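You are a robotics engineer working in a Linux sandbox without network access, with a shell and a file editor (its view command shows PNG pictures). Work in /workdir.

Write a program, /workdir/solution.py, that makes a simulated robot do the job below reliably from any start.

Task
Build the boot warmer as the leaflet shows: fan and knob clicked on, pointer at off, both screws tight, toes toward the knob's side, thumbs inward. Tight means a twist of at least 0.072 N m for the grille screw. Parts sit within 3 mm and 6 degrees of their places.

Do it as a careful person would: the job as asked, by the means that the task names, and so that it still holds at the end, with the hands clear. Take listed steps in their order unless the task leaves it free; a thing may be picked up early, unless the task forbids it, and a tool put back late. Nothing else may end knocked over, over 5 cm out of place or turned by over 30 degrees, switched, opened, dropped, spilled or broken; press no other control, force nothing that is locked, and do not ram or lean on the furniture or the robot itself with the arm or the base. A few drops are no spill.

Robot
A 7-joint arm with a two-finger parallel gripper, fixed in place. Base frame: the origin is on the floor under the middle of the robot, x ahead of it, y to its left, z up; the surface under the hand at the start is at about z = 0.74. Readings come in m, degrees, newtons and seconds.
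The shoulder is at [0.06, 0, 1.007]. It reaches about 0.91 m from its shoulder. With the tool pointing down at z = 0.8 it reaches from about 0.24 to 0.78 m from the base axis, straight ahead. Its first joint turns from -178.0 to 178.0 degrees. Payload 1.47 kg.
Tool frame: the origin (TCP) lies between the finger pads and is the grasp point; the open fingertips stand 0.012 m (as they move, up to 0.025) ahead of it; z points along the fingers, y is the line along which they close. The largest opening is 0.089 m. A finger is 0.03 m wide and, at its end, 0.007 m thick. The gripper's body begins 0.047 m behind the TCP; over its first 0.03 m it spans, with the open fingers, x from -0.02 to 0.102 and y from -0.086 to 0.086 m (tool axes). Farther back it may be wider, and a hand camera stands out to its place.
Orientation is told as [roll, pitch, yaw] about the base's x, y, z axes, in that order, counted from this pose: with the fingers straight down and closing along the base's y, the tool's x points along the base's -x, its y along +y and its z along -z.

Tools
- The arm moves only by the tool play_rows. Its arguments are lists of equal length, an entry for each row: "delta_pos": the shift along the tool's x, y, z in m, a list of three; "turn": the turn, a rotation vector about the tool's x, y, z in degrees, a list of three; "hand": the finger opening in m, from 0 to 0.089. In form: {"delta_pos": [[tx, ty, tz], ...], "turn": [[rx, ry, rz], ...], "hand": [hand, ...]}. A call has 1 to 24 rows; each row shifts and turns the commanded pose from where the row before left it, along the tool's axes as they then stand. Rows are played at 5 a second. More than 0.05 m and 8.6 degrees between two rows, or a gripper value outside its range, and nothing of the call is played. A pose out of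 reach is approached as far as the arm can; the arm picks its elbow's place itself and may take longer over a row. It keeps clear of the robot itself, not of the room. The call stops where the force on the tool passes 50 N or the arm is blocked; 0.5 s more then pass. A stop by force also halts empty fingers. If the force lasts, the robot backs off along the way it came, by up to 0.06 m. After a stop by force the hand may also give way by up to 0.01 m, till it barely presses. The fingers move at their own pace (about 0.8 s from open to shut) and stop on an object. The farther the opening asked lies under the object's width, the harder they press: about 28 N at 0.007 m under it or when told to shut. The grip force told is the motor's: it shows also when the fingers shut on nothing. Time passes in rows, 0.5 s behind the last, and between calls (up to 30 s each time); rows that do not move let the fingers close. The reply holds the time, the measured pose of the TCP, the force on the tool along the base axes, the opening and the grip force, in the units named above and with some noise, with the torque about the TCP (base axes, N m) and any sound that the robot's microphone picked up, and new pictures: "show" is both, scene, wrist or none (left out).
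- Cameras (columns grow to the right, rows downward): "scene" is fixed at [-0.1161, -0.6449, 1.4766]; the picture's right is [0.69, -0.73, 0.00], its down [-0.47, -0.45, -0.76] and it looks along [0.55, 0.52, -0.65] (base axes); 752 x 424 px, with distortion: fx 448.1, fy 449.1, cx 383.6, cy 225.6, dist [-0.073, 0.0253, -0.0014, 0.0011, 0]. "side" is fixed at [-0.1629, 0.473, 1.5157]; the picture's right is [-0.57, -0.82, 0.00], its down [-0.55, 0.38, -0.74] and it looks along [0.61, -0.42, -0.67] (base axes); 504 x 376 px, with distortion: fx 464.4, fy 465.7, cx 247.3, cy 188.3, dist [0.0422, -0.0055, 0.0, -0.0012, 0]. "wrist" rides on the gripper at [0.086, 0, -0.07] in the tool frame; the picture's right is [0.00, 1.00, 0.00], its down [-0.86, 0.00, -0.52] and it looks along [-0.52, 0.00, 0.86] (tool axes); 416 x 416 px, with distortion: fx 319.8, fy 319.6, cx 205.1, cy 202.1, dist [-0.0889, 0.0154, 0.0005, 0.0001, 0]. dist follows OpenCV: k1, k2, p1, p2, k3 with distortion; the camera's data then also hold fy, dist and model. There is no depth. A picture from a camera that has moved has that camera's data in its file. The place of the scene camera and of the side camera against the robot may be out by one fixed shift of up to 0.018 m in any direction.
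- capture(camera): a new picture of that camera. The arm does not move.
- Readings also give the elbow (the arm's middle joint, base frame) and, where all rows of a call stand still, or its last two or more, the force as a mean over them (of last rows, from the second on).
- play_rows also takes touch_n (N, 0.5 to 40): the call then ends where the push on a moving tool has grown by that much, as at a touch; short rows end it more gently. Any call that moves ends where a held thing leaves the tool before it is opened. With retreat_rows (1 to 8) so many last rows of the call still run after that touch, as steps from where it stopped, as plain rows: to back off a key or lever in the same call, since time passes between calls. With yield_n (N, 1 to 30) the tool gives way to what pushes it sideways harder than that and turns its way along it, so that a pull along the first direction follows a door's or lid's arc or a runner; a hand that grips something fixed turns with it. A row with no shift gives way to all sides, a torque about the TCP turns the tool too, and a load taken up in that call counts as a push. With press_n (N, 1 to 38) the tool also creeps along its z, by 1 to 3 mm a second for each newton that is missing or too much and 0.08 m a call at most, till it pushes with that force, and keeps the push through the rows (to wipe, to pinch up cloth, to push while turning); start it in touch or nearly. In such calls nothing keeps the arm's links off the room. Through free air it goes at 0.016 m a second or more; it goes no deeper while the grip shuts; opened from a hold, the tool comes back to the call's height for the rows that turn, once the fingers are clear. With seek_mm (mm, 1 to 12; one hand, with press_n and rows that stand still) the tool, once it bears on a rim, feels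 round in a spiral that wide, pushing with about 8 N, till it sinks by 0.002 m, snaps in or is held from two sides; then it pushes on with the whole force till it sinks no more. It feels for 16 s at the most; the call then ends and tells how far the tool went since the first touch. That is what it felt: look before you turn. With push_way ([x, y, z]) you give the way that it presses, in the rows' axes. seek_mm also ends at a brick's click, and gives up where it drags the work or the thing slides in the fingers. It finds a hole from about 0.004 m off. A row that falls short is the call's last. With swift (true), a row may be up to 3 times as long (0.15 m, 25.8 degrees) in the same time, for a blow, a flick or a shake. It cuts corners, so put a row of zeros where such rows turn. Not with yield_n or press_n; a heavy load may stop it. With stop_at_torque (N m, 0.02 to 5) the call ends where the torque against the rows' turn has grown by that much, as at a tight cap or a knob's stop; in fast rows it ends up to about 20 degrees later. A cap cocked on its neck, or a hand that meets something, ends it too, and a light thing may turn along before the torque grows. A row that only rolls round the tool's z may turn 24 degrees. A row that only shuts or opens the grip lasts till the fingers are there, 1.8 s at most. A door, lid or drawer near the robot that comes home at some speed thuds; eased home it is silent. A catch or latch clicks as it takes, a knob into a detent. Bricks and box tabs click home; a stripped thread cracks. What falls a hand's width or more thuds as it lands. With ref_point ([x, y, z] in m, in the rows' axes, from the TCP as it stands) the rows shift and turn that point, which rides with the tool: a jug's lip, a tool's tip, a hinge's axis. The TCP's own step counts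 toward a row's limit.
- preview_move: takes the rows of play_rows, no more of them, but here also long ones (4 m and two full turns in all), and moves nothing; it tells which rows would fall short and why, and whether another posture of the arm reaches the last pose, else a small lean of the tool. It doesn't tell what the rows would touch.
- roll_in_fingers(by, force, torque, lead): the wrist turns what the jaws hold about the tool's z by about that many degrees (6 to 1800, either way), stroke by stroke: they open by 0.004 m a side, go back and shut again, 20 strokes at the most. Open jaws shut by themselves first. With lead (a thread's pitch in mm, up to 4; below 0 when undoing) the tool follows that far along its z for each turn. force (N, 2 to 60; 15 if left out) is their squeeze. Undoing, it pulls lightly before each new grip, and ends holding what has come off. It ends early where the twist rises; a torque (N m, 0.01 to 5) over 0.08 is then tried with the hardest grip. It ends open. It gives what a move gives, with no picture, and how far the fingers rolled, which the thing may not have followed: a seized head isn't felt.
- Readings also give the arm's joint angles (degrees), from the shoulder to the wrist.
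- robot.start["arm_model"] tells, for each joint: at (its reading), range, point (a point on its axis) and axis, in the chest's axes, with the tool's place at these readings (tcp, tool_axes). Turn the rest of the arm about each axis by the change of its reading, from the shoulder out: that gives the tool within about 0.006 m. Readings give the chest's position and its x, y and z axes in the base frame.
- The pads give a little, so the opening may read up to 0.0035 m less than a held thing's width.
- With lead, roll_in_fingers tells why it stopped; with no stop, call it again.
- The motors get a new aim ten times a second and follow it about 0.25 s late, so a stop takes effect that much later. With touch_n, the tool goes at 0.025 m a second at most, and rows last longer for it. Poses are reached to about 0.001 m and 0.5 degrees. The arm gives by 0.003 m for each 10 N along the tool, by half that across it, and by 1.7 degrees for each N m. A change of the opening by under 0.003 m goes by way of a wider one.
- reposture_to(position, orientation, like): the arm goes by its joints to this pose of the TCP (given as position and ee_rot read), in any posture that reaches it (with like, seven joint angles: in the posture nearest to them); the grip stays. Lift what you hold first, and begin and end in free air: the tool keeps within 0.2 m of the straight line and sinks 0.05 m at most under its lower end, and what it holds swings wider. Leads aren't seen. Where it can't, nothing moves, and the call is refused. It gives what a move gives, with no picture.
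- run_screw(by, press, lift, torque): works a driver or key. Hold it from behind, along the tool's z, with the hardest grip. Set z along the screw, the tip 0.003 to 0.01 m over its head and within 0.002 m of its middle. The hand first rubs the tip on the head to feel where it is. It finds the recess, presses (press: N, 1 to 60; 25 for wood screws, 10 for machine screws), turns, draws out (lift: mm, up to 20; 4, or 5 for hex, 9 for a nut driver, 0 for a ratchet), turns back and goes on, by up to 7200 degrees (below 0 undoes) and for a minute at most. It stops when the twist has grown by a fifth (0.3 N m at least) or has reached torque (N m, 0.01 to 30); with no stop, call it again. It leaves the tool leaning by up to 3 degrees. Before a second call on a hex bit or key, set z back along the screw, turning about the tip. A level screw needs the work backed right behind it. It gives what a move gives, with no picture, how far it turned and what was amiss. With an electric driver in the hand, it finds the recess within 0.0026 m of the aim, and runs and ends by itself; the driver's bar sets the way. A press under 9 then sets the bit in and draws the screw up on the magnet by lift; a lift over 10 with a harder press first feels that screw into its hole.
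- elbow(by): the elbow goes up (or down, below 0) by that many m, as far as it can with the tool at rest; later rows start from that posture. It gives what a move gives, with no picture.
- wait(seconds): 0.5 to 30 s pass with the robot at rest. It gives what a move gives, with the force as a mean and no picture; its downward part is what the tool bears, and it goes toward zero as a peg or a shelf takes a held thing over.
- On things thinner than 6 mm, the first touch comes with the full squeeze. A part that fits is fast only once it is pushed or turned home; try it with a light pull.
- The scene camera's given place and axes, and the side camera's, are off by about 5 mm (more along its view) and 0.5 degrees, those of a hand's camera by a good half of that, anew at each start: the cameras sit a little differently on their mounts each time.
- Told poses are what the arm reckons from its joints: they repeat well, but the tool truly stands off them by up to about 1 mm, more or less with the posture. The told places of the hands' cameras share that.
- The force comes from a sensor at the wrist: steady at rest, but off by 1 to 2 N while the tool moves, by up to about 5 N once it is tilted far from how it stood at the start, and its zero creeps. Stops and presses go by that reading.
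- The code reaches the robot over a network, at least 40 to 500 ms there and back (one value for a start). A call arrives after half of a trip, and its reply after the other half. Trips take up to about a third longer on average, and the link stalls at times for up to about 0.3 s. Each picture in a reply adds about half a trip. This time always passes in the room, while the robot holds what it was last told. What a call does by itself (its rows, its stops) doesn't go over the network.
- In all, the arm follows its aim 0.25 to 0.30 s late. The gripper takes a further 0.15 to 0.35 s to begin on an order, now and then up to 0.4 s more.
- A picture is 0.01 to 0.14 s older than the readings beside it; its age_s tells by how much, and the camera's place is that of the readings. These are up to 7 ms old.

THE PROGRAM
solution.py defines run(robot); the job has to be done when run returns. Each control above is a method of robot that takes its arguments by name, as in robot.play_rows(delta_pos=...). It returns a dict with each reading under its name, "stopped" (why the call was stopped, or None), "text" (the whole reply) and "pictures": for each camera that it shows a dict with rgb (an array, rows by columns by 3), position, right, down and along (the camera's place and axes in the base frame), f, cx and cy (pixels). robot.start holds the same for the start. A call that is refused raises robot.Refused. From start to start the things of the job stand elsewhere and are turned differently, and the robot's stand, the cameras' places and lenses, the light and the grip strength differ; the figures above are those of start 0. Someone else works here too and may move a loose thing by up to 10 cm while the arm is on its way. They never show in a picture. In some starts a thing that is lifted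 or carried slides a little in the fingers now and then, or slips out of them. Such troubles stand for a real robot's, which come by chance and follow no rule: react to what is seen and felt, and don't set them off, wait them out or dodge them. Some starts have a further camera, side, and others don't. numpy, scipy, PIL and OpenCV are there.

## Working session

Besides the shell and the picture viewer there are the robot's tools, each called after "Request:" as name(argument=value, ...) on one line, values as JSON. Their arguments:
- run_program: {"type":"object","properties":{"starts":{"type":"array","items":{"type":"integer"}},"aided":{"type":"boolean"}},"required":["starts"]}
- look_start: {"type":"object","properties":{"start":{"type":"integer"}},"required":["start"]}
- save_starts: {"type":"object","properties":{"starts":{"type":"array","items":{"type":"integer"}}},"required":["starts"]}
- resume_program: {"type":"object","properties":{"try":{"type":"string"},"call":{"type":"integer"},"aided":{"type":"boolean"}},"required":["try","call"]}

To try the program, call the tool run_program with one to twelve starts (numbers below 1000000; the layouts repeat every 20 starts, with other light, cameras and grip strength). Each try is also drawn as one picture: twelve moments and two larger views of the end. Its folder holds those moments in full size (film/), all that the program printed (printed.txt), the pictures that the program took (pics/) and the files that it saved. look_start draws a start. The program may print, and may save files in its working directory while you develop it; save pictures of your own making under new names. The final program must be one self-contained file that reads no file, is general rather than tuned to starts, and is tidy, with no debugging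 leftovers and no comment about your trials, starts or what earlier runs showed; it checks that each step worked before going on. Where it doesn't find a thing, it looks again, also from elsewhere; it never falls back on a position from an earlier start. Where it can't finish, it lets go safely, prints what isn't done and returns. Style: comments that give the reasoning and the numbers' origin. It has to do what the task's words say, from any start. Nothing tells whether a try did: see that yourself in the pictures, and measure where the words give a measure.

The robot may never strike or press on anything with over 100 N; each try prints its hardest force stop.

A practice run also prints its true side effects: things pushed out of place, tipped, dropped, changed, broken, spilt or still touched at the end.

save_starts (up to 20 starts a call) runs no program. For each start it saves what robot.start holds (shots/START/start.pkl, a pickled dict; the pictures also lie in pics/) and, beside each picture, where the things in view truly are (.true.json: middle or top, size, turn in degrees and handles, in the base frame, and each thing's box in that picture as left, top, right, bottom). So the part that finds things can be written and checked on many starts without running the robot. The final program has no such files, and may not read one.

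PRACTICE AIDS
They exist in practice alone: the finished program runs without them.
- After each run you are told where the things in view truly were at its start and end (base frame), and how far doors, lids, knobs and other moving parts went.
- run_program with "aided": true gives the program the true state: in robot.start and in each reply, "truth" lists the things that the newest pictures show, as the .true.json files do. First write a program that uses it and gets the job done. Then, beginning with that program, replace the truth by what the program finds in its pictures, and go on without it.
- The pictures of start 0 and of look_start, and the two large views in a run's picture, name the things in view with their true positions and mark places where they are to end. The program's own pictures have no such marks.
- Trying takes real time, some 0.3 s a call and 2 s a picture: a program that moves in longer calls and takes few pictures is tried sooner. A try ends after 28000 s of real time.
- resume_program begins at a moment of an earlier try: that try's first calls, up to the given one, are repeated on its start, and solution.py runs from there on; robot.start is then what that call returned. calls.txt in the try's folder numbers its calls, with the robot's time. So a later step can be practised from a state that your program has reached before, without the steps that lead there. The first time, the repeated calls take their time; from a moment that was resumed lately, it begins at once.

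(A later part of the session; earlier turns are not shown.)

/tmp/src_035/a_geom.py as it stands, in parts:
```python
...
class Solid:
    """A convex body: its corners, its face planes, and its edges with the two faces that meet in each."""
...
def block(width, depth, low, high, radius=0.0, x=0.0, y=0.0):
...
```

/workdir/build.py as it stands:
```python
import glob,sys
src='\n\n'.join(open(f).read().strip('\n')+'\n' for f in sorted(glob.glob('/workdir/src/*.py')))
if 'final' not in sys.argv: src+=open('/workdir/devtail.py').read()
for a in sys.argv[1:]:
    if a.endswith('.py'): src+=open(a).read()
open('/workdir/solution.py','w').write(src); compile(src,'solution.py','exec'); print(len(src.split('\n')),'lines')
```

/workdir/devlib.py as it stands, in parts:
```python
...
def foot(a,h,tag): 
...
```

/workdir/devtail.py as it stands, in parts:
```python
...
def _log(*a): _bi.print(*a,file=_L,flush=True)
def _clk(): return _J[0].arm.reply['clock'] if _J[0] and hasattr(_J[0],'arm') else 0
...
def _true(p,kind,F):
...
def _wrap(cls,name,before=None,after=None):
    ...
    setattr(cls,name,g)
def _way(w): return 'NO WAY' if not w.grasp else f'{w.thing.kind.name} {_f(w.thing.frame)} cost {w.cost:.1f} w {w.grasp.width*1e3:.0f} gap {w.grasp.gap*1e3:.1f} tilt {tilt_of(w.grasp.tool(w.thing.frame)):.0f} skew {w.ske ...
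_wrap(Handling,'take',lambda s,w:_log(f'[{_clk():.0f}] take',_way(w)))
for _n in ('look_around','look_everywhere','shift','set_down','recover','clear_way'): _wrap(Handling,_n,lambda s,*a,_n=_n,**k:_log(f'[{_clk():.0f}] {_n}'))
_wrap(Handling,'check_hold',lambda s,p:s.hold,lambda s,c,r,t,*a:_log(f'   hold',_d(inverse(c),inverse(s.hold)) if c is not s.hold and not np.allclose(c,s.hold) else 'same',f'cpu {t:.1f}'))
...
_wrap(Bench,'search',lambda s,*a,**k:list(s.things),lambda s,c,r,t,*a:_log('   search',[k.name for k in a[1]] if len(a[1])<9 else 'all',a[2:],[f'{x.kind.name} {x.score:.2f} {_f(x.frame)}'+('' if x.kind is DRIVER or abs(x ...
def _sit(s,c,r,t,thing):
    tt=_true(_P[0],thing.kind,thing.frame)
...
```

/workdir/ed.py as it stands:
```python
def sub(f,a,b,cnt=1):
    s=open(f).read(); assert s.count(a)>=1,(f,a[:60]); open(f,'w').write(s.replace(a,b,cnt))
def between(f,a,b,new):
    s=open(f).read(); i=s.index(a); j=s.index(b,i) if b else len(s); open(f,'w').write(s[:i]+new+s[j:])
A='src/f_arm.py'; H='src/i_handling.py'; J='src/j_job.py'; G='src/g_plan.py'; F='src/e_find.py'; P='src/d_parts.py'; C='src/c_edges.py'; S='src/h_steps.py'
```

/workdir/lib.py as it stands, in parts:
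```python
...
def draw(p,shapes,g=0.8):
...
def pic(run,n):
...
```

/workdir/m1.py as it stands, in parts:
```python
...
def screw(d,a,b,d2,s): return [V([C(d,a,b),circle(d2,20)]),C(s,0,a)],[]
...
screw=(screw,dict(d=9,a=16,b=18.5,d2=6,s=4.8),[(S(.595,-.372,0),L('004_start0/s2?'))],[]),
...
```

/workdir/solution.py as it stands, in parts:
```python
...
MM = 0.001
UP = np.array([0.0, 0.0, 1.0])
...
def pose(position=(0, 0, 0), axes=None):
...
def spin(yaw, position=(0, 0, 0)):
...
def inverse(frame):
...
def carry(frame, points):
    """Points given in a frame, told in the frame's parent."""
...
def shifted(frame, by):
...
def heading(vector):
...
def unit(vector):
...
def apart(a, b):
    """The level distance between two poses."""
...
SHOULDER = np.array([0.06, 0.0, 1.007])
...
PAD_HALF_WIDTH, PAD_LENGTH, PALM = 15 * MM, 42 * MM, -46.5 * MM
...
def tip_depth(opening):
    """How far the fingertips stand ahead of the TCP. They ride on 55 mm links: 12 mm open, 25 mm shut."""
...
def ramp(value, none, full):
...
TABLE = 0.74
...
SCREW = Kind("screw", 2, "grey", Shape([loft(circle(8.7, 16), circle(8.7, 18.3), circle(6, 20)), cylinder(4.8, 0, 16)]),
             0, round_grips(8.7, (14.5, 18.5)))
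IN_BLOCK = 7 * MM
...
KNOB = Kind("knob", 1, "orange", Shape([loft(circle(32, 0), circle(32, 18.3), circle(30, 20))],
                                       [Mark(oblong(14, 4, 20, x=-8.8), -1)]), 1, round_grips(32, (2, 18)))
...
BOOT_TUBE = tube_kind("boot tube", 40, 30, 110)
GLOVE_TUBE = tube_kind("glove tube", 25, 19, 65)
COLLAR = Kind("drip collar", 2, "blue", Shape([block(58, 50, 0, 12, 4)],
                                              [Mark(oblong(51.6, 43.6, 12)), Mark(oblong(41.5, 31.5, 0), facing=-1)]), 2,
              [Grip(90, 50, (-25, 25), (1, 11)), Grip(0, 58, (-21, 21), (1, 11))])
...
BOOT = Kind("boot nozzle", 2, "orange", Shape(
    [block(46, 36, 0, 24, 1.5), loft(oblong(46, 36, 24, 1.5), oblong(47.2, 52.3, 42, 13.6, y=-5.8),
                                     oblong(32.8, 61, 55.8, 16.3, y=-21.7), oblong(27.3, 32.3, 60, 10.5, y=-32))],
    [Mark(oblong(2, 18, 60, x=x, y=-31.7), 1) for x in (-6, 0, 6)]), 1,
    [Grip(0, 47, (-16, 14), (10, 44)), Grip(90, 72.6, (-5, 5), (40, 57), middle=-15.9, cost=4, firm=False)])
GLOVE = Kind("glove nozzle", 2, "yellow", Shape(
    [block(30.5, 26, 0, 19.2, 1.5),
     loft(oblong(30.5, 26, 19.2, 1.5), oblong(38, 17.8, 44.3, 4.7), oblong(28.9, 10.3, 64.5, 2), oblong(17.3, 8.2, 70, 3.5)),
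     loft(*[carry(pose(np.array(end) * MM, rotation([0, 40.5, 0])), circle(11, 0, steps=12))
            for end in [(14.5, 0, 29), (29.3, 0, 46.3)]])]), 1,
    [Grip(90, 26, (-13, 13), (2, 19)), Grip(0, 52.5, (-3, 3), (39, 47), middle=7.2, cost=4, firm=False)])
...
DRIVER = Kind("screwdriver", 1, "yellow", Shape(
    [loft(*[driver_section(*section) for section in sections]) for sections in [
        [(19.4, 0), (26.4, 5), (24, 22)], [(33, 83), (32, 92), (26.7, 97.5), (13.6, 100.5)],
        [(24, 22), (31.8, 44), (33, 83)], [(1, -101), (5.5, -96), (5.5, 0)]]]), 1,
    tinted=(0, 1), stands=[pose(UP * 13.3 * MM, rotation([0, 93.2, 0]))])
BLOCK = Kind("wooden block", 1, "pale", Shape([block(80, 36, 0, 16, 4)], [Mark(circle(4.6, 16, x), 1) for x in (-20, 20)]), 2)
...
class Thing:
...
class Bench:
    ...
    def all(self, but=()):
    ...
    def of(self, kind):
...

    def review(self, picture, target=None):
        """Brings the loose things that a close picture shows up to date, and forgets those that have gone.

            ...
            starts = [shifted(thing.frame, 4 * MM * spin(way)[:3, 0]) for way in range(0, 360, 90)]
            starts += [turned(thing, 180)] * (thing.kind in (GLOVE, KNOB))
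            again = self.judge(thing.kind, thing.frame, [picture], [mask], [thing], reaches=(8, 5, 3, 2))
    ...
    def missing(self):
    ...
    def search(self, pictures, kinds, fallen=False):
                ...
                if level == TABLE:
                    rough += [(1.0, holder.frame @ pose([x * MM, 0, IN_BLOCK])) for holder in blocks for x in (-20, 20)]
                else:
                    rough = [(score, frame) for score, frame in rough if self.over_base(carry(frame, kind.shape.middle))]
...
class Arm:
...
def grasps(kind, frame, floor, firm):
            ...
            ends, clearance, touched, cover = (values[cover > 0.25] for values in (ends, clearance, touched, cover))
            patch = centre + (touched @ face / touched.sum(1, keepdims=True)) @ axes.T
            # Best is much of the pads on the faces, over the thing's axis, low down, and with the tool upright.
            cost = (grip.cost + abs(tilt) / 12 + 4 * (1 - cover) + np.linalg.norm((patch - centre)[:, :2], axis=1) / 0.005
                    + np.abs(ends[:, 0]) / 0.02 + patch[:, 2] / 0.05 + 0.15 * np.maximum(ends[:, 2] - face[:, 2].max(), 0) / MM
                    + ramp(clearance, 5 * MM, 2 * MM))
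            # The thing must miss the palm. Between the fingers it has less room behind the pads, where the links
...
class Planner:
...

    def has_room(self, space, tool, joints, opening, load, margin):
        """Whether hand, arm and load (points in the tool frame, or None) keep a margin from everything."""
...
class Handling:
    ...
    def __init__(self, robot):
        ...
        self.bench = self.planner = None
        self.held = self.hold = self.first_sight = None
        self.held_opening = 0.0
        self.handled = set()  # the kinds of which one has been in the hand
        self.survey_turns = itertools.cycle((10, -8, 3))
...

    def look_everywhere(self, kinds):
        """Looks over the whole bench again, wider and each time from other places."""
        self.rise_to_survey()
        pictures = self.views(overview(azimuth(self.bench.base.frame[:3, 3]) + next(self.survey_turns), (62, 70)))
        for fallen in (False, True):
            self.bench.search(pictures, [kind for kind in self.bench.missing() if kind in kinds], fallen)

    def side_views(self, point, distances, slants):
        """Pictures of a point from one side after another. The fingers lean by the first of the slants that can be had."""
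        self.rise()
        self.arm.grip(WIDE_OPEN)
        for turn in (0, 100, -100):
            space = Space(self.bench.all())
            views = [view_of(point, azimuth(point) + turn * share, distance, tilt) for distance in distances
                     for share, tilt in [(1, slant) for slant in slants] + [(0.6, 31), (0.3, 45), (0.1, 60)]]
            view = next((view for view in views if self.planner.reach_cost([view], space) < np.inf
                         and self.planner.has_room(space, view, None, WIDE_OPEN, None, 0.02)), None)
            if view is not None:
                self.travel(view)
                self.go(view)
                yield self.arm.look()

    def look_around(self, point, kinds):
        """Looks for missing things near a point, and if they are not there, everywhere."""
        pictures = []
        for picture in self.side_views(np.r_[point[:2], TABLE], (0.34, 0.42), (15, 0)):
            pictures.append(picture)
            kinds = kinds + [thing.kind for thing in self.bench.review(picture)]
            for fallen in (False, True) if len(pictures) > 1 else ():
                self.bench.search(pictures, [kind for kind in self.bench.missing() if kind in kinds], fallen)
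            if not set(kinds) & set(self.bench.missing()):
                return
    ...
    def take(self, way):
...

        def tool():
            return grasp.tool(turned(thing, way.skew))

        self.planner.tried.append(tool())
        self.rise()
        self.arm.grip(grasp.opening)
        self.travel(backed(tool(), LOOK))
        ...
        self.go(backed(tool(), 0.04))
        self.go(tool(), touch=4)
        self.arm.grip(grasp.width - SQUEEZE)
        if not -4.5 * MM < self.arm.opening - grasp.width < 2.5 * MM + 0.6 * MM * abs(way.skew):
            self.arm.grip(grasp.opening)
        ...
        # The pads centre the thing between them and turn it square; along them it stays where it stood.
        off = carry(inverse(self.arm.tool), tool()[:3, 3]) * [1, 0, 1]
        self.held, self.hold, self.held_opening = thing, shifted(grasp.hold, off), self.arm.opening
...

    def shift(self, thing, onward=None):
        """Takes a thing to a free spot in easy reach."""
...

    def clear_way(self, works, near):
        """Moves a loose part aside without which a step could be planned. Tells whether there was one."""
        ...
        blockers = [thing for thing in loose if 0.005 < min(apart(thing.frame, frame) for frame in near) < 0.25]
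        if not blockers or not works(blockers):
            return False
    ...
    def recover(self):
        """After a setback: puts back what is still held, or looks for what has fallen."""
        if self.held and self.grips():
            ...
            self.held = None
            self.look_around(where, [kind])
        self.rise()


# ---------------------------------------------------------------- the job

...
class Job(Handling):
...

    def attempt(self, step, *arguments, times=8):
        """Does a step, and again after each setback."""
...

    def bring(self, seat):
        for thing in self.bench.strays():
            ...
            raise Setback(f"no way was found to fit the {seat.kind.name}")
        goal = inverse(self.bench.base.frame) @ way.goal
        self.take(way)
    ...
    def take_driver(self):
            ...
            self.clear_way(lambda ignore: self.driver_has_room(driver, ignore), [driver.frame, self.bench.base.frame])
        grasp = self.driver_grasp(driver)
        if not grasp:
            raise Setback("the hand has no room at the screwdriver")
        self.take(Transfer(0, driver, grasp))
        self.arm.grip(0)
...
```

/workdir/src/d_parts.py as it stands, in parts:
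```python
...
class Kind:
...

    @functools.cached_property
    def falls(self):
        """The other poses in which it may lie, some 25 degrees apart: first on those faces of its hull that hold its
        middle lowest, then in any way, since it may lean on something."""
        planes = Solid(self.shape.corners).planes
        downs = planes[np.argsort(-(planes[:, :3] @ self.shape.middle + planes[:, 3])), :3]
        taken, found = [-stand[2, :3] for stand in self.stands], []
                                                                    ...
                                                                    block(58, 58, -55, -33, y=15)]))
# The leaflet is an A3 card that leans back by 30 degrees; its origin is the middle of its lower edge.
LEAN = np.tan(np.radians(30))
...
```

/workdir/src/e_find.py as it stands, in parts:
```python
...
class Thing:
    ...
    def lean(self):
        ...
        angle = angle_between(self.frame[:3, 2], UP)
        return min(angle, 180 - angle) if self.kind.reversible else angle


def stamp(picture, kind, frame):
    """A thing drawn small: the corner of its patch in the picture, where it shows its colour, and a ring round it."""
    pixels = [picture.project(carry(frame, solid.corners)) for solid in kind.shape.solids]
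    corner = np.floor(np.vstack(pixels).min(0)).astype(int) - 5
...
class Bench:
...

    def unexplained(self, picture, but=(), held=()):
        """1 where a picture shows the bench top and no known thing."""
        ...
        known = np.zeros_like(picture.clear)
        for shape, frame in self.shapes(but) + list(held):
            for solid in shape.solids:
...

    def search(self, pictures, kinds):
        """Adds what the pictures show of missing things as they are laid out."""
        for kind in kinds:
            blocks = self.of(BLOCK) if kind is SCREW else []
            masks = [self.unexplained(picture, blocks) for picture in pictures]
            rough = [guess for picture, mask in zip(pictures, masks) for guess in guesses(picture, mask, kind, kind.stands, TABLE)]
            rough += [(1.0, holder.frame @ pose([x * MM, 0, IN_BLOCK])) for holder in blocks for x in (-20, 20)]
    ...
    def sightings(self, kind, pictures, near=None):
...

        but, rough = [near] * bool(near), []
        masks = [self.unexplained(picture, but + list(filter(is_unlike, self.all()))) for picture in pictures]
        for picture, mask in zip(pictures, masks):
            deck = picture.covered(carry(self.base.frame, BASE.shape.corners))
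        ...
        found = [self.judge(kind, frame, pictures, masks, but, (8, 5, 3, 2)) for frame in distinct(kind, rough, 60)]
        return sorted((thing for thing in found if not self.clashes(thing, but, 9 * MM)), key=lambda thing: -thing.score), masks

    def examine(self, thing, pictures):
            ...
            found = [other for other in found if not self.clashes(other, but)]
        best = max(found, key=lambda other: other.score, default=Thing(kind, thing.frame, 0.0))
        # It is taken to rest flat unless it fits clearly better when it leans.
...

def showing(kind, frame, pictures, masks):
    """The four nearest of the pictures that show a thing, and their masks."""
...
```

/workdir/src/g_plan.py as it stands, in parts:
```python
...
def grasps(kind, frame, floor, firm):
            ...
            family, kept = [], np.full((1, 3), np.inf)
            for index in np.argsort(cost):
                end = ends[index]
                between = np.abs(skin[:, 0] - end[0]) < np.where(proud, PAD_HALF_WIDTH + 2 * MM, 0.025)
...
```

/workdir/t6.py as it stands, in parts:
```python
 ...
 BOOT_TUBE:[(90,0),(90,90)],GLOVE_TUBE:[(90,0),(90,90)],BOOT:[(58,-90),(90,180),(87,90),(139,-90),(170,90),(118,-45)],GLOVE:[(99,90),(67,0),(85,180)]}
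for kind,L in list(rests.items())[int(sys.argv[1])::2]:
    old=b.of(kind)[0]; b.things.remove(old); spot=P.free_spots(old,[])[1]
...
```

```bash
cd /workdir && cat > /tmp/e5.py <<'E'
import sys; sys.path.insert(0,'/workdir')
from ed import *
sub(G,'''            patch = centre + (touched @ face / touched.sum(1, keepdims=True)) @ axes.T
''','''            patch = touched @ face / touched.sum(1, keepdims=True)
            margin = np.minimum(PAD_HALF_WIDTH - np.abs(patch[:, 0] - ends[:, 0]), ends[:, 2] - patch[:, 2])
            patch = centre + patch @ axes.T
''')
sub(G,'+ ramp(clearance, 5 * MM, 2 * MM))','+ ramp(clearance, 5 * MM, 2 * MM) + 6 * ramp(margin, 3 * MM, 0.5 * MM) * (not firm))')
sub(G,'''    def has_room(self, space, tool''','''    def to_drag(self, thing):
        """Two poses of the shut fingers on a thing's top, between which they draw it to where it has more room; or None."""
        others, body = self.bench.all(but=[thing]), carry(thing.frame, thing.kind.shape.skin)
        space, top = Space(others), body[body[:, 2] > body[:, 2].max() - 1.5 * MM].mean(0) + tip_depth(0) * UP

        def room_after(step):
            return min(other.kind.body.distance(carry(inverse(other.frame), body + share * step + 3 * MM * UP)).min() + 0.02 * (1 - share)
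                       for other in others for share in (0.3, 1)) - 0.1 * abs(np.linalg.norm((top + step - SHOULDER)[:2]) - 0.48)

        for step in sorted((0.04 * spin(way)[:3, 0] for way in range(0, 360, 30)), key=room_after)[:-4:-1]:
            for turn in (0, 180, 90, -90):
                tools = [pose(top + share * step, tool_axes(heading(step) + turn)) for share in (0.15, 1.15)]
                if min(space.hand_room(tool, 0) for tool in tools) > MM and self.reach_cost(tools, space) < np.inf:
                    return tools
        return None

    def has_room(self, space, tool''')
sub(F,"starts += [turned(thing, 180)] * (thing.kind in (GLOVE, KNOB))","starts += [turned(thing, 180)] * (thing.kind in (GLOVE, KNOB) and not thing.fallen)")
sub(F,'''        return min(angle, 180 - angle) if self.kind.reversible else angle
''','''        return min(angle, 180 - angle) if self.kind.reversible else angle

    @property
    def fallen(self):
        return self.lean > 3
''')
sub(F,'''            blocks = self.of(BLOCK) if kind is SCREW else []
            masks = [self.unexplained(picture, blocks) for picture in pictures]
''','''            masks = [self.unexplained(picture, self.of(BLOCK) * (kind is SCREW)) for picture in pictures]
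''')
sub(F,'''            rough += [(1.0, holder.frame @ pose([x * MM, 0, IN_BLOCK])) for holder in blocks for x in (-20, 20)]
            found = [self.judge(kind, frame, pictures, masks) for frame in distinct(kind, rough, 16)]''','''            found = [self.judge(kind, frame, pictures, masks) for frame in distinct(kind, rough + self.holes(kind), 16)]''')
sub(F,'''    def search(self, pictures, kinds):''','''    def holes(self, kind):
        """Guesses for a screw in the wooden block, where too little of it shows to find it by its outline."""
        return [(1.0, holder.frame @ pose([x * MM, 0, IN_BLOCK])) for holder in self.of(BLOCK) for x in (-20, 20) if kind is SCREW]

    def search(self, pictures, kinds):''')
sub(F,'but, rough = [near] * bool(near), []','but, rough = [near] * bool(near), self.holes(kind)')
sub(F,'''        return sorted((thing for thing in found if not self.clashes(thing, but, 9 * MM)), key=lambda thing: -thing.score), masks''','''        found = [thing for thing in found if not self.clashes(thing, but, 9 * MM)
                 and (not near or np.linalg.norm(thing.middle - near.middle) < 2 * kind.shape.radius + 0.02)]
        return sorted(found, key=lambda thing: -thing.score), masks''')
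# ---- handling
sub(H,'''        self.held = self.hold = self.first_sight = None
''','''        self.held = self.hold = self.first_sight = None
        self.doubted = None  # the thing that was last reached for
''')
between(H,'    def look_everywhere(self','    def side_views(self','''    def look_everywhere(self, kinds):
        """Looks over the whole bench again, wider and each time from other places."""
        self.rise_to_survey()
        self.track_down(kinds, self.views(overview(azimuth(self.bench.base.frame[:3, 3]) + next(self.survey_turns), (62, 70))))

    def track_down(self, kinds, pictures):
        """Takes a close look at the likeliest places where some pictures suggest a missing thing."""
        for kind in [kind for kind in self.bench.missing() if kind in kinds]:
            visited = []
            for thing in self.bench.sightings(kind, pictures)[0]:
                if kind in self.bench.missing() and thing.score > 0.3 and len(visited) < 4 \\
                        and all(np.linalg.norm(thing.middle - spot) > 0.015 + kind.shape.radius for spot in visited):
                    visited.append(thing.middle)
                    self.bench.things.append(thing)
                    self.inspect(thing)

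    def inspect(self, thing):
        """Finds how a thing lies, from close by and from three sides. If it is not there, it is forgotten."""
        distance = 0.16 + 1.5 * thing.kind.shape.radius
        self.bench.examine(thing, list(self.side_views(thing.middle, distance * np.array([1, 1.25, 1.6]), (0, 15, -10))))
        if thing.score < 0.45:
            self.bench.things.remove(thing)

    def look_again(self, thing):
        self.inspect(thing)
        if thing not in self.bench.things:
            self.look_around(thing.middle, [thing.kind])

''')
between(H,'    def look_around(self','    def review(self','''    def look_around(self, point, kinds):
        """Looks for missing things near a point, and if they are not there, everywhere."""
        pictures = list(self.side_views(np.r_[point[:2], TABLE], (0.34, 0.42), (15, 0)))
        kinds = kinds + [thing.kind for picture in pictures for thing in self.bench.review(picture)]
        self.track_down(kinds, pictures)
        if set(kinds) & set(self.bench.missing()):
            self.look_everywhere(kinds)

''')
sub(H,'''        def tool():
            return grasp.tool(turned(thing, way.skew))

        self.planner.tried.append(tool())
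''','''        def tool():
            return raised(grasp.tool(turned(thing, way.skew)), grasp.feel)

        self.doubted = thing
        self.planner.tried.append(tool())
''')
sub(H,'''        self.go(tool(), touch=4)
        self.arm.grip(grasp.width - SQUEEZE)
''','''        touched = not self.arm.move(tool(), touch=4, rest=1)
        if gap_between(self.arm.tool, tool())[0] > 3 * MM:
            raise Setback(f"the fingers met something on their way to the {thing.kind.name}")
        if touched or grasp.feel and not self.arm.move(raised(tool(), -grasp.feel - 2 * MM), touch=1.5, stride=MM):
            self.arm.move(raised(self.arm.tool, 0.6 * MM))
        self.arm.grip(grasp.width - SQUEEZE)
''')
sub(H,'off = carry(inverse(self.arm.tool), tool()[:3, 3]) * [1, 0, 1]','off = carry(inverse(self.arm.tool), tool()[:3, 3] - grasp.feel * UP) * [1, 0, 1]')
between(H,'    def shift(self','    def clear_way(self','''    def free_spots(self, thing):
        return self.planner.free_spots(thing, [Thing(kind, frame) for kind, frame in self.homes.items()])

    def shift(self, thing, onward=None):
        """Takes a thing to a free spot in easy reach."""
        way = self.planner.to_bench(thing, self.free_spots(thing), onward)
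        if way.grasp:
            self.take(way)
            self.set_down(way.goal)
        else:
            self.drag(thing)
        if thing.fallen or not way.grasp:
            self.look_again(thing)

    def drag(self, thing):
        """Where the fingers cannot get round a thing, they press lightly on its top and draw it away."""
        tools = self.planner.to_drag(thing)
        if not tools:
            raise Setback(f"no way was found to take the {thing.kind.name}")
        self.doubted = thing
        self.rise()
        self.arm.grip(0)
        self.travel(raised(tools[0], 0.015))
        self.go(raised(tools[0], 0.015))
        self.arm.move(raised(tools[0], -6 * MM), touch=2, stride=2 * MM)
        self.arm.move(shifted(self.arm.aim, tools[1][:3, 3] - tools[0][:3, 3] - 0.7 * MM * UP), touch=10, stride=5 * MM)
        self.go(raised(self.arm.aim, 0.02))

    def stand_up(self, thing):
        """A step toward having a fallen thing on its foot. It may first need a place and a turn that suit the arm."""
        spots = self.free_spots(thing)
        way = self.planner.to_upright(thing, spots[:2])
        if way.grasp:
            self.take(way)
            self.set_down(way.goal)
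            self.look_again(thing)
        elif not self.clear_way(lambda ignore: self.planner.to_bench(thing, spots[:1], ignore=ignore).grasp, [thing.frame]):
            self.shift(thing, lambda stand_in: self.planner.to_upright(stand_in, [stand_in.middle], [thing]).cost)

''')
sub(H,'''        if not blockers or not works(blockers):''','''        if not blockers or works([]) or not works(blockers):''')
sub(H,'''        """After a setback: puts back what is still held, or looks for what has fallen."""''','''        """After a setback: puts back what is still held and looks closely at it, or looks for what has fallen."""''')
sub(H,'''            self.look_around(where, [kind])
        self.rise()''','''            self.look_around(where, [kind])
        elif self.doubted in self.bench.things and not self.doubted.fitted:
            self.look_again(self.doubted)
        self.doubted = None
        self.rise()''')
# ---- job
between(J,'    def bring(self, seat):','        goal = inverse(self.bench.base.frame) @ way.goal','''    def prepare(self, seat):
        """Clears the base, stands a part up and makes room for it, as far as is needed. Gives the way to the seat."""
        for _ in range(6):
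            strays = sorted(self.bench.strays(), key=lambda thing: thing.kind is seat.kind)
            things = strays or self.loose(seat.kind)
            standing = [thing for thing in things if not thing.fallen]
            if strays and (len(strays) > 1 or strays[0].kind is not seat.kind):
                self.shift(strays[0])
            elif (way := self.plan(seat, standing)).grasp:
                return way
            elif not standing:
                self.stand_up(things[len(self.planner.tried) // 4 % len(things)])
            elif not self.clear_way(lambda ignore: self.plan(seat, standing, ignore).grasp,
                                    [thing.frame for thing in standing] + [self.bench.base.frame @ seat.frame]):
                thing = standing[len(self.planner.tried) % len(standing)]
                self.shift(thing, lambda stand_in: self.planner.to_seat(stand_in, seat, [thing]).cost)
        raise Setback(f"no way was found to fit the {seat.kind.name}")

    def bring(self, seat):
        way = self.prepare(seat)
''')
sub(J,'''        grasp = self.driver_grasp(driver)
        if not grasp:
            raise Setback("the hand has no room at the screwdriver")''','''        grasp = self.driver_grasp(driver)
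        if not grasp:
            self.drag(driver)
            raise Setback("the hand had no room at the screwdriver")''')
sub(J,'def attempt(self, step, *arguments, times=8):','def attempt(self, step, *arguments, times=10):')
# ---- dev
D='devtail.py'
sub(D,"('look_around','look_everywhere','shift','set_down','recover','clear_way')","('look_around','look_everywhere','shift','set_down','recover','clear_way','stand_up','drag')")
sub(D,"short {w.short*1e3:.0f}'","short {w.short*1e3:.0f}'+(f' lean {w.thing.lean:.0f}>{Thing(w.thing.kind,w.goal).lean:.0f} endtilt {tilt_of(w.grasp.tool(w.goal)):.0f}' if w.thing.fallen and w.goal is not None else '')")
sub(D,"def _sit(s","""_wrap(Bench,'sightings',None,lambda s,c,r,t,kind,pics,*a:a or _log('   sightings',kind.name,f'p{pics[0].n}-{pics[-1].n}',[f'{x.score:.2f} {np.round(x.middle*1e3).astype(int).tolist()}' for x in r[0][:2]],f'cpu {t:.0f}'))
def _ex(s,c,r,t,thing,pics):
    tt=next(filter(None,(_true(p,thing.kind,thing.frame) for p in pics)),None)
    _log('   examine',thing.kind.name,f'p{pics[0].n}-{pics[-1].n}' if pics else '',f'{thing.score:.2f}',np.round(thing.middle*1e3).astype(int).tolist(),'lean',round(thing.lean),'down',np.round(-thing.frame[2,:3],2).tolist(),'TRUE',tt and (np.round((np.array(tt['centre'])-thing.middle)*1e3).astype(int).tolist(),tt['tilt']),f'cpu {t:.0f}')
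    _pk.dump(dict(kind=thing.kind.name,before=c,after=thing.frame,ns=[p.n for p in pics]),open(f'ex{_N[1]:03d}.p','wb'))
_wrap(Bench,'examine',lambda s,thing,pics:thing.frame,_ex)
def _sit(s""")
E
python3 /tmp/e5.py && cat > x_drop.py <<'E'

_todo=[None]
_take=Handling.take
def _tk(self,way):
    _take(self,way)
    if _todo[0] is way.thing.kind:
        _todo[0]=None; self.rise()
        end=way.goal[:3,3] if way.goal is not None else self.bench.base.frame[:3,3]
        to=(end-self.arm.aim[:3,3])*[1,1,0]; d=np.linalg.norm(to)
        rng=np.random.default_rng(_N[0]); lead=max(0,d-0.1)*rng.random()
        if d-lead<0.25: self.arm.move(raised(self.arm.aim,0.09 if any(s.thing and s.kind is BOOT_TUBE for s in self.seats) else 0.02))
        self.arm.move(shifted(self.arm.aim,unit(to)*lead))
        st=(unit(to)*0.03)@self.arm.aim[:3,:3]; op=min(0.089,self.held_opening+0.012); tu=[rng.normal()*3,rng.normal()*3,rng.normal()*3]; tu=(np.array(tu)*min(1,8/np.linalg.norm(tu))).tolist()
        self.arm.note(self.robot.play_rows(delta_pos=[st.tolist()]*4,turn=[tu]*4,hand=[op]*4)); self.arm.aim=self.arm.tool
        self.arm.grip(max(0,self.held_opening-0.009)); _log('   DROPPED',way.thing.kind.name); self.check_grip()
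Handling.take=_tk
def _drv(self):
    if not self.held: self.take_driver()
    self.set_driver_straight(); self.put_driver_back()
def _build(self):
    self.survey(); bad=[]
    for i,seat in enumerate(self.seats):
        if seat.kind is KNOB:
            _todo[0]=DRIVER
            try: self.attempt(_drv.__get__(self),times=4); self.attempt(self.tidy,times=4)
            except Setback as e: print('FAILED driver',e); self.give_up()
        if seat.kind in (COLLAR,BOOT,GLOVE) and not any(s.thing and s.kind is (GLOVE_TUBE if seat.kind is GLOVE else BOOT_TUBE) and apart(s.frame,seat.frame)<.01 for s in self.seats): continue
        _todo[0]=seat.kind
        try: self.attempt(self.fit_part,seat,times=4); print('fitted',seat.kind.name)
        except Setback as e:
            print('FAILED',seat.kind.name)
            try: self.recover()
            except Setback: pass
Job.build=_build
_print=print
def print(*a):
    if 'FAILED' in str(a[0]): _print(*a)
    else: _log(f'[{_clk():.0f} #{_N[0]}] >>>',*a)
E
sed -i 's/(87,204)/(90,180)/; s/^for kind,L in list(rests.items())\[int(sys.argv\[1\])::2\]:/for kind,L in [(SCREW,[(81,0)]),(COLLAR,[(180,0)]),(GLOVE,[(99,90)]),(FAN,[(137,90)])][int(sys.argv[1])::2]:/' t6.py
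export OMP_NUM_THREADS=1 OPENBLAS_NUM_THREADS=1; (python3 t6.py 0; python3 t4.py 0) > /tmp/o0 2>&1 & (python3 t6.py 1; python3 t4.py 1) > /tmp/o1 2>&1; wait; cat /tmp/o0 /tmp/o1; python3 build.py x_drop.py; python3 -m pyflakes solution.py 2>/dev/null | head
```

```text
screw 81 0 -- 0(w9 15>66 c19) 0(w9 45>36 c16) 0(w9 15>66 c19) 2s
glove nozzle 99 90 0(w52 35>64 c19) 0(w52 35>64 c21) 0(w52 35>64 c20) -- 1s
035_start25 fan wheel 0.71->0.74 [442.0, -264.0, 761.0] 24 ([1.0, -0.0, -1.0], 34.0, 24) 8s 12s
035_start25 screw 0.65->0.73 [581.0, -312.0, 747.0] 17 ([-0.0, 1.0, 3.0], -104.0, 180) 6s 4s
035_start26 fan wheel 0.82->0.90 [431.0, -417.0, 749.0] 172 ([2.0, 7.0, 4.0], -12.0, 174) 7s 6s
035_start26 knob 0.84->0.84 [536.0, -374.0, 756.0] 90 [] 8s 10s
035_start29 knob 0.90->0.91 [430.0, -399.0, 768.0] 1 [] 6s 9s
035_start29 boot nozzle 0.74->0.82 [341.0, 439.0, 803.0] 1 ([-10.0, 6.0, -30.0], 65.0, 139) 6s 7s
035_start26 screw 0.78->0.85 [451.0, -120.0, 801.0] 131 [] 4s 4s
035_start26 boot nozzle 0.53->0.93 [432.0, 96.0, 802.0] 0 ([-0.0, -0.0, -2.0], -120.0, 0) 5s 8s
drip collar 180 0 90(w50 45>45 c13) 90(w58 45>45 c14) 90(w50 45>45 c13) 90(w58 45>45 c13) 10s
fan wheel 137 90 45(w45 40>61 c16) 45(w45 40>61 c17) 45(w45 40>61 c17) 45(w45 40>61 c16) 6s
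035_start25 grille 0.67->0.89 [461.0, -315.0, 761.0] 7 ([1.0, -1.0, -2.0], -9.0, 7) 8s 9s
035_start25 knob 0.88->0.90 [524.0, -444.0, 751.0] 178 [] 4s 6s
035_start26 filter pad 0.74->0.92 [379.0, -505.0, 757.0] 18 ([-1.0, -0.0, -1.0], -142.0, 18) 2s 4s
035_start29 screw 0.77->0.77 [273.0, 11.0, 753.0] 61 [] 4s 2s
035_start29 drip collar 0.84->0.85 [306.0, 132.0, 747.0] 178 ([1.0, -0.0, -1.0], 83.0, 180) 4s 5s
035_start25 glove tube 0.72->0.79 [451.0, 70.0, 750.0] 92 ([1.0, 1.0, -1.0], -85.0, 90) 3s 5s
035_start25 drip collar 0.64->0.78 [449.0, 131.0, 759.0] 0 ([4.0, -10.0, -13.0], -102.0, 0) 3s 5s
035_start26 glove tube 0.87->0.87 [515.0, 146.0, 752.0] 90 ([-0.0, -0.0, -0.0], 65.0, 90) 4s 5s
2492 lines
```

```bash
cd /workdir && cat > /tmp/e6.py <<'E'
import sys; sys.path.insert(0,'/workdir')
from ed import *
between(F,'        best = max(found, key=lambda other: other.score, default=Thing(kind, thing.frame, 0.0))','def showing(','''        for frame in distinct(kind, [(other.score, other.frame) for other in found], 4):
            found += [self.judge(kind, flat, pictures, masks, but) for flat in laid_flat(kind, frame, 12, 3.5 * MM)]
        # It is taken to rest flat unless it fits clearly better when it leans; a screw's few edges fit in many ways.
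        bonus = 0.35 if kind is SCREW else 0.13
        best = max(found, key=lambda other: other.score * (1 + bonus * bool(laid_flat(kind, other.frame, 0.1, 0.1 * MM))),
                   default=Thing(kind, thing.frame, 0.0))
        thing.frame, thing.score = best.frame, best.score


def laid_flat(kind, frame, turn, shift):
    """The poses near a pose in which a thing rests on bench or base, with its middle over the face it lies on."""
    shape, flats = kind.shape, []
    for down in shape.hull.planes[shape.hull.planes[:, :3] @ frame[2, :3] < -np.cos(np.radians(turn)), :3]:
        axes = Rotation.align_vectors([-UP], [frame[:3, :3] @ down])[0].as_matrix() @ frame[:3, :3]
        corners, middle = (shape.corners - shape.middle) @ axes.T / MM, carry(frame, shape.middle)
        feet = cv2.convexHull(np.float32(corners[corners[:, 2] < corners[:, 2].min() + 0.5, :2]))
        for level in TABLE + np.array([0, DECK] + [IN_BLOCK] * (kind is SCREW and down[2] < -0.99)):
            height = level - corners[:, 2].min() * MM
            if abs(height - middle[2]) < shift and cv2.pointPolygonTest(feet, (0, 0), True) > -1:
                flats.append(pose([*middle[:2], height] - axes @ shape.middle, axes))
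    return flats[:3]


''')
sub(C,'''    @functools.cached_property
    def skin(self):''','''    @functools.cached_property
    def hull(self):
        return Solid(self.corners)

    @functools.cached_property
    def skin(self):''')
sub(P,'planes = Solid(self.shape.corners).planes','planes = self.shape.hull.planes')
sub(P,'# The leaflet is an A3','''# The knob's shaft, the print beside it and the fan's shaft can pass for a screw.
FITTINGS = Shape([block(96, 20, 0, 13, y=-66), block(12, 12, -35, -20, y=15)])
# The leaflet is an A3''')
sub(F,'''        masks = [self.unexplained(picture, but + list(filter(is_unlike, self.all()))) for picture in pictures]
''','''        masks = [self.unexplained(picture, but + list(filter(is_unlike, self.all())), [(FITTINGS, self.base.frame)] * (kind is SCREW))
                 for picture in pictures]
''')
sub(F,'def unexplained(self, picture, but=(), held=()):','def unexplained(self, picture, but=(), more=()):')
sub(F,'self.shapes(but) + list(held)','self.shapes(but) + list(more)')
sub(G,'''            for index in np.argsort(cost):
''','''            for index in [index for index in np.argsort(cost) if firm or margin[index] > 1.5 * MM]:
''')
E
python3 /tmp/e6.py; export OMP_NUM_THREADS=1 OPENBLAS_NUM_THREADS=1; (python3 t6.py 0; python3 t4.py 0) > /tmp/o0 2>&1 & (python3 t6.py 1; python3 t4.py 1) > /tmp/o1 2>&1; wait; cat /tmp/o0 /tmp/o1; python3 build.py x_drop.py; python3 - <<'E'
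import os; os.chdir('/workdir')
import sys; sys.path.insert(0,'.')
from lib import *
p=pic('035_start26',131); im=draw(p,[(FITTINGS,p.state['base'])]); cv2.imwrite('v/a.png',im)
E
```

```text
screw 81 0 -- -- -- -- 2s
glove nozzle 99 90 0(w52 35>64 c19) 0(w52 35>64 c21) 0(w52 35>64 c20) -- 1s
035_start25 fan wheel 0.71->0.74 [442.0, -264.0, 761.0] 24 ([1.0, -0.0, -1.0], 34.0, 24) 6s 8s
Traceback (most recent call last):
  File "/workdir/t4.py", line 18, in <module>
    t=found[0]; s=t.score; b.things.append(t); b.examine(t,pics)
                                               ~~~~~~~~~^^^^^^^^
  File "/workdir/src/e_find.py", line 365, in examine
    found += [self.judge(kind, flat, pictures, masks, but) for flat in laid_flat(kind, frame, 12, 3.5 * MM)]
                                                                       ~~~~~~~~~^^^^^^^^^^^^^^^^^^^^^^^^^^^
  File "/workdir/src/e_find.py", line 380, in laid_flat
    for level in TABLE + np.array([0, DECK] + [IN_BLOCK] * (kind is SCREW and down[2] < -0.99)):
                                              ~~~~~~~~~~~^~~~~~~~~~~~~~~~~~~~~~~~~~~~~~~~~~~~~
TypeError: can't multiply sequence by non-int of type 'numpy.bool'
drip collar 180 0 90(w50 45>45 c13) 90(w58 45>45 c14) 90(w50 45>45 c13) 90(w58 45>45 c13) 7s
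fan wheel 137 90 45(w45 40>61 c16) 45(w45 40>61 c17) 45(w45 40>61 c17) 45(w45 40>61 c16) 4s
035_start25 grille 0.67->0.89 [461.0, -315.0, 761.0] 7 ([1.0, -1.0, -2.0], -9.0, 7) 6s 8s
035_start25 knob 0.88->0.89 [524.0, -444.0, 750.0] 180 [] 3s 6s
035_start26 filter pad 0.74->0.92 [379.0, -505.0, 757.0] 18 ([-1.0, -0.0, -1.0], -142.0, 18) 2s 4s
Traceback (most recent call last):
  File "/workdir/t4.py", line 18, in <module>
    t=found[0]; s=t.score; b.things.append(t); b.examine(t,pics)
                                               ~~~~~~~~~^^^^^^^^
  File "/workdir/src/e_find.py", line 365, in examine
    found += [self.judge(kind, flat, pictures, masks, but) for flat in laid_flat(kind, frame, 12, 3.5 * MM)]
                                                                       ~~~~~~~~~^^^^^^^^^^^^^^^^^^^^^^^^^^^
  File "/workdir/src/e_find.py", line 380, in laid_flat
    for level in TABLE + np.array([0, DECK] + [IN_BLOCK] * (kind is SCREW and down[2] < -0.99)):
                                              ~~~~~~~~~~~^~~~~~~~~~~~~~~~~~~~~~~~~~~~~~~~~~~~~
TypeError: can't multiply sequence by non-int of type 'numpy.bool'
2510 lines
```

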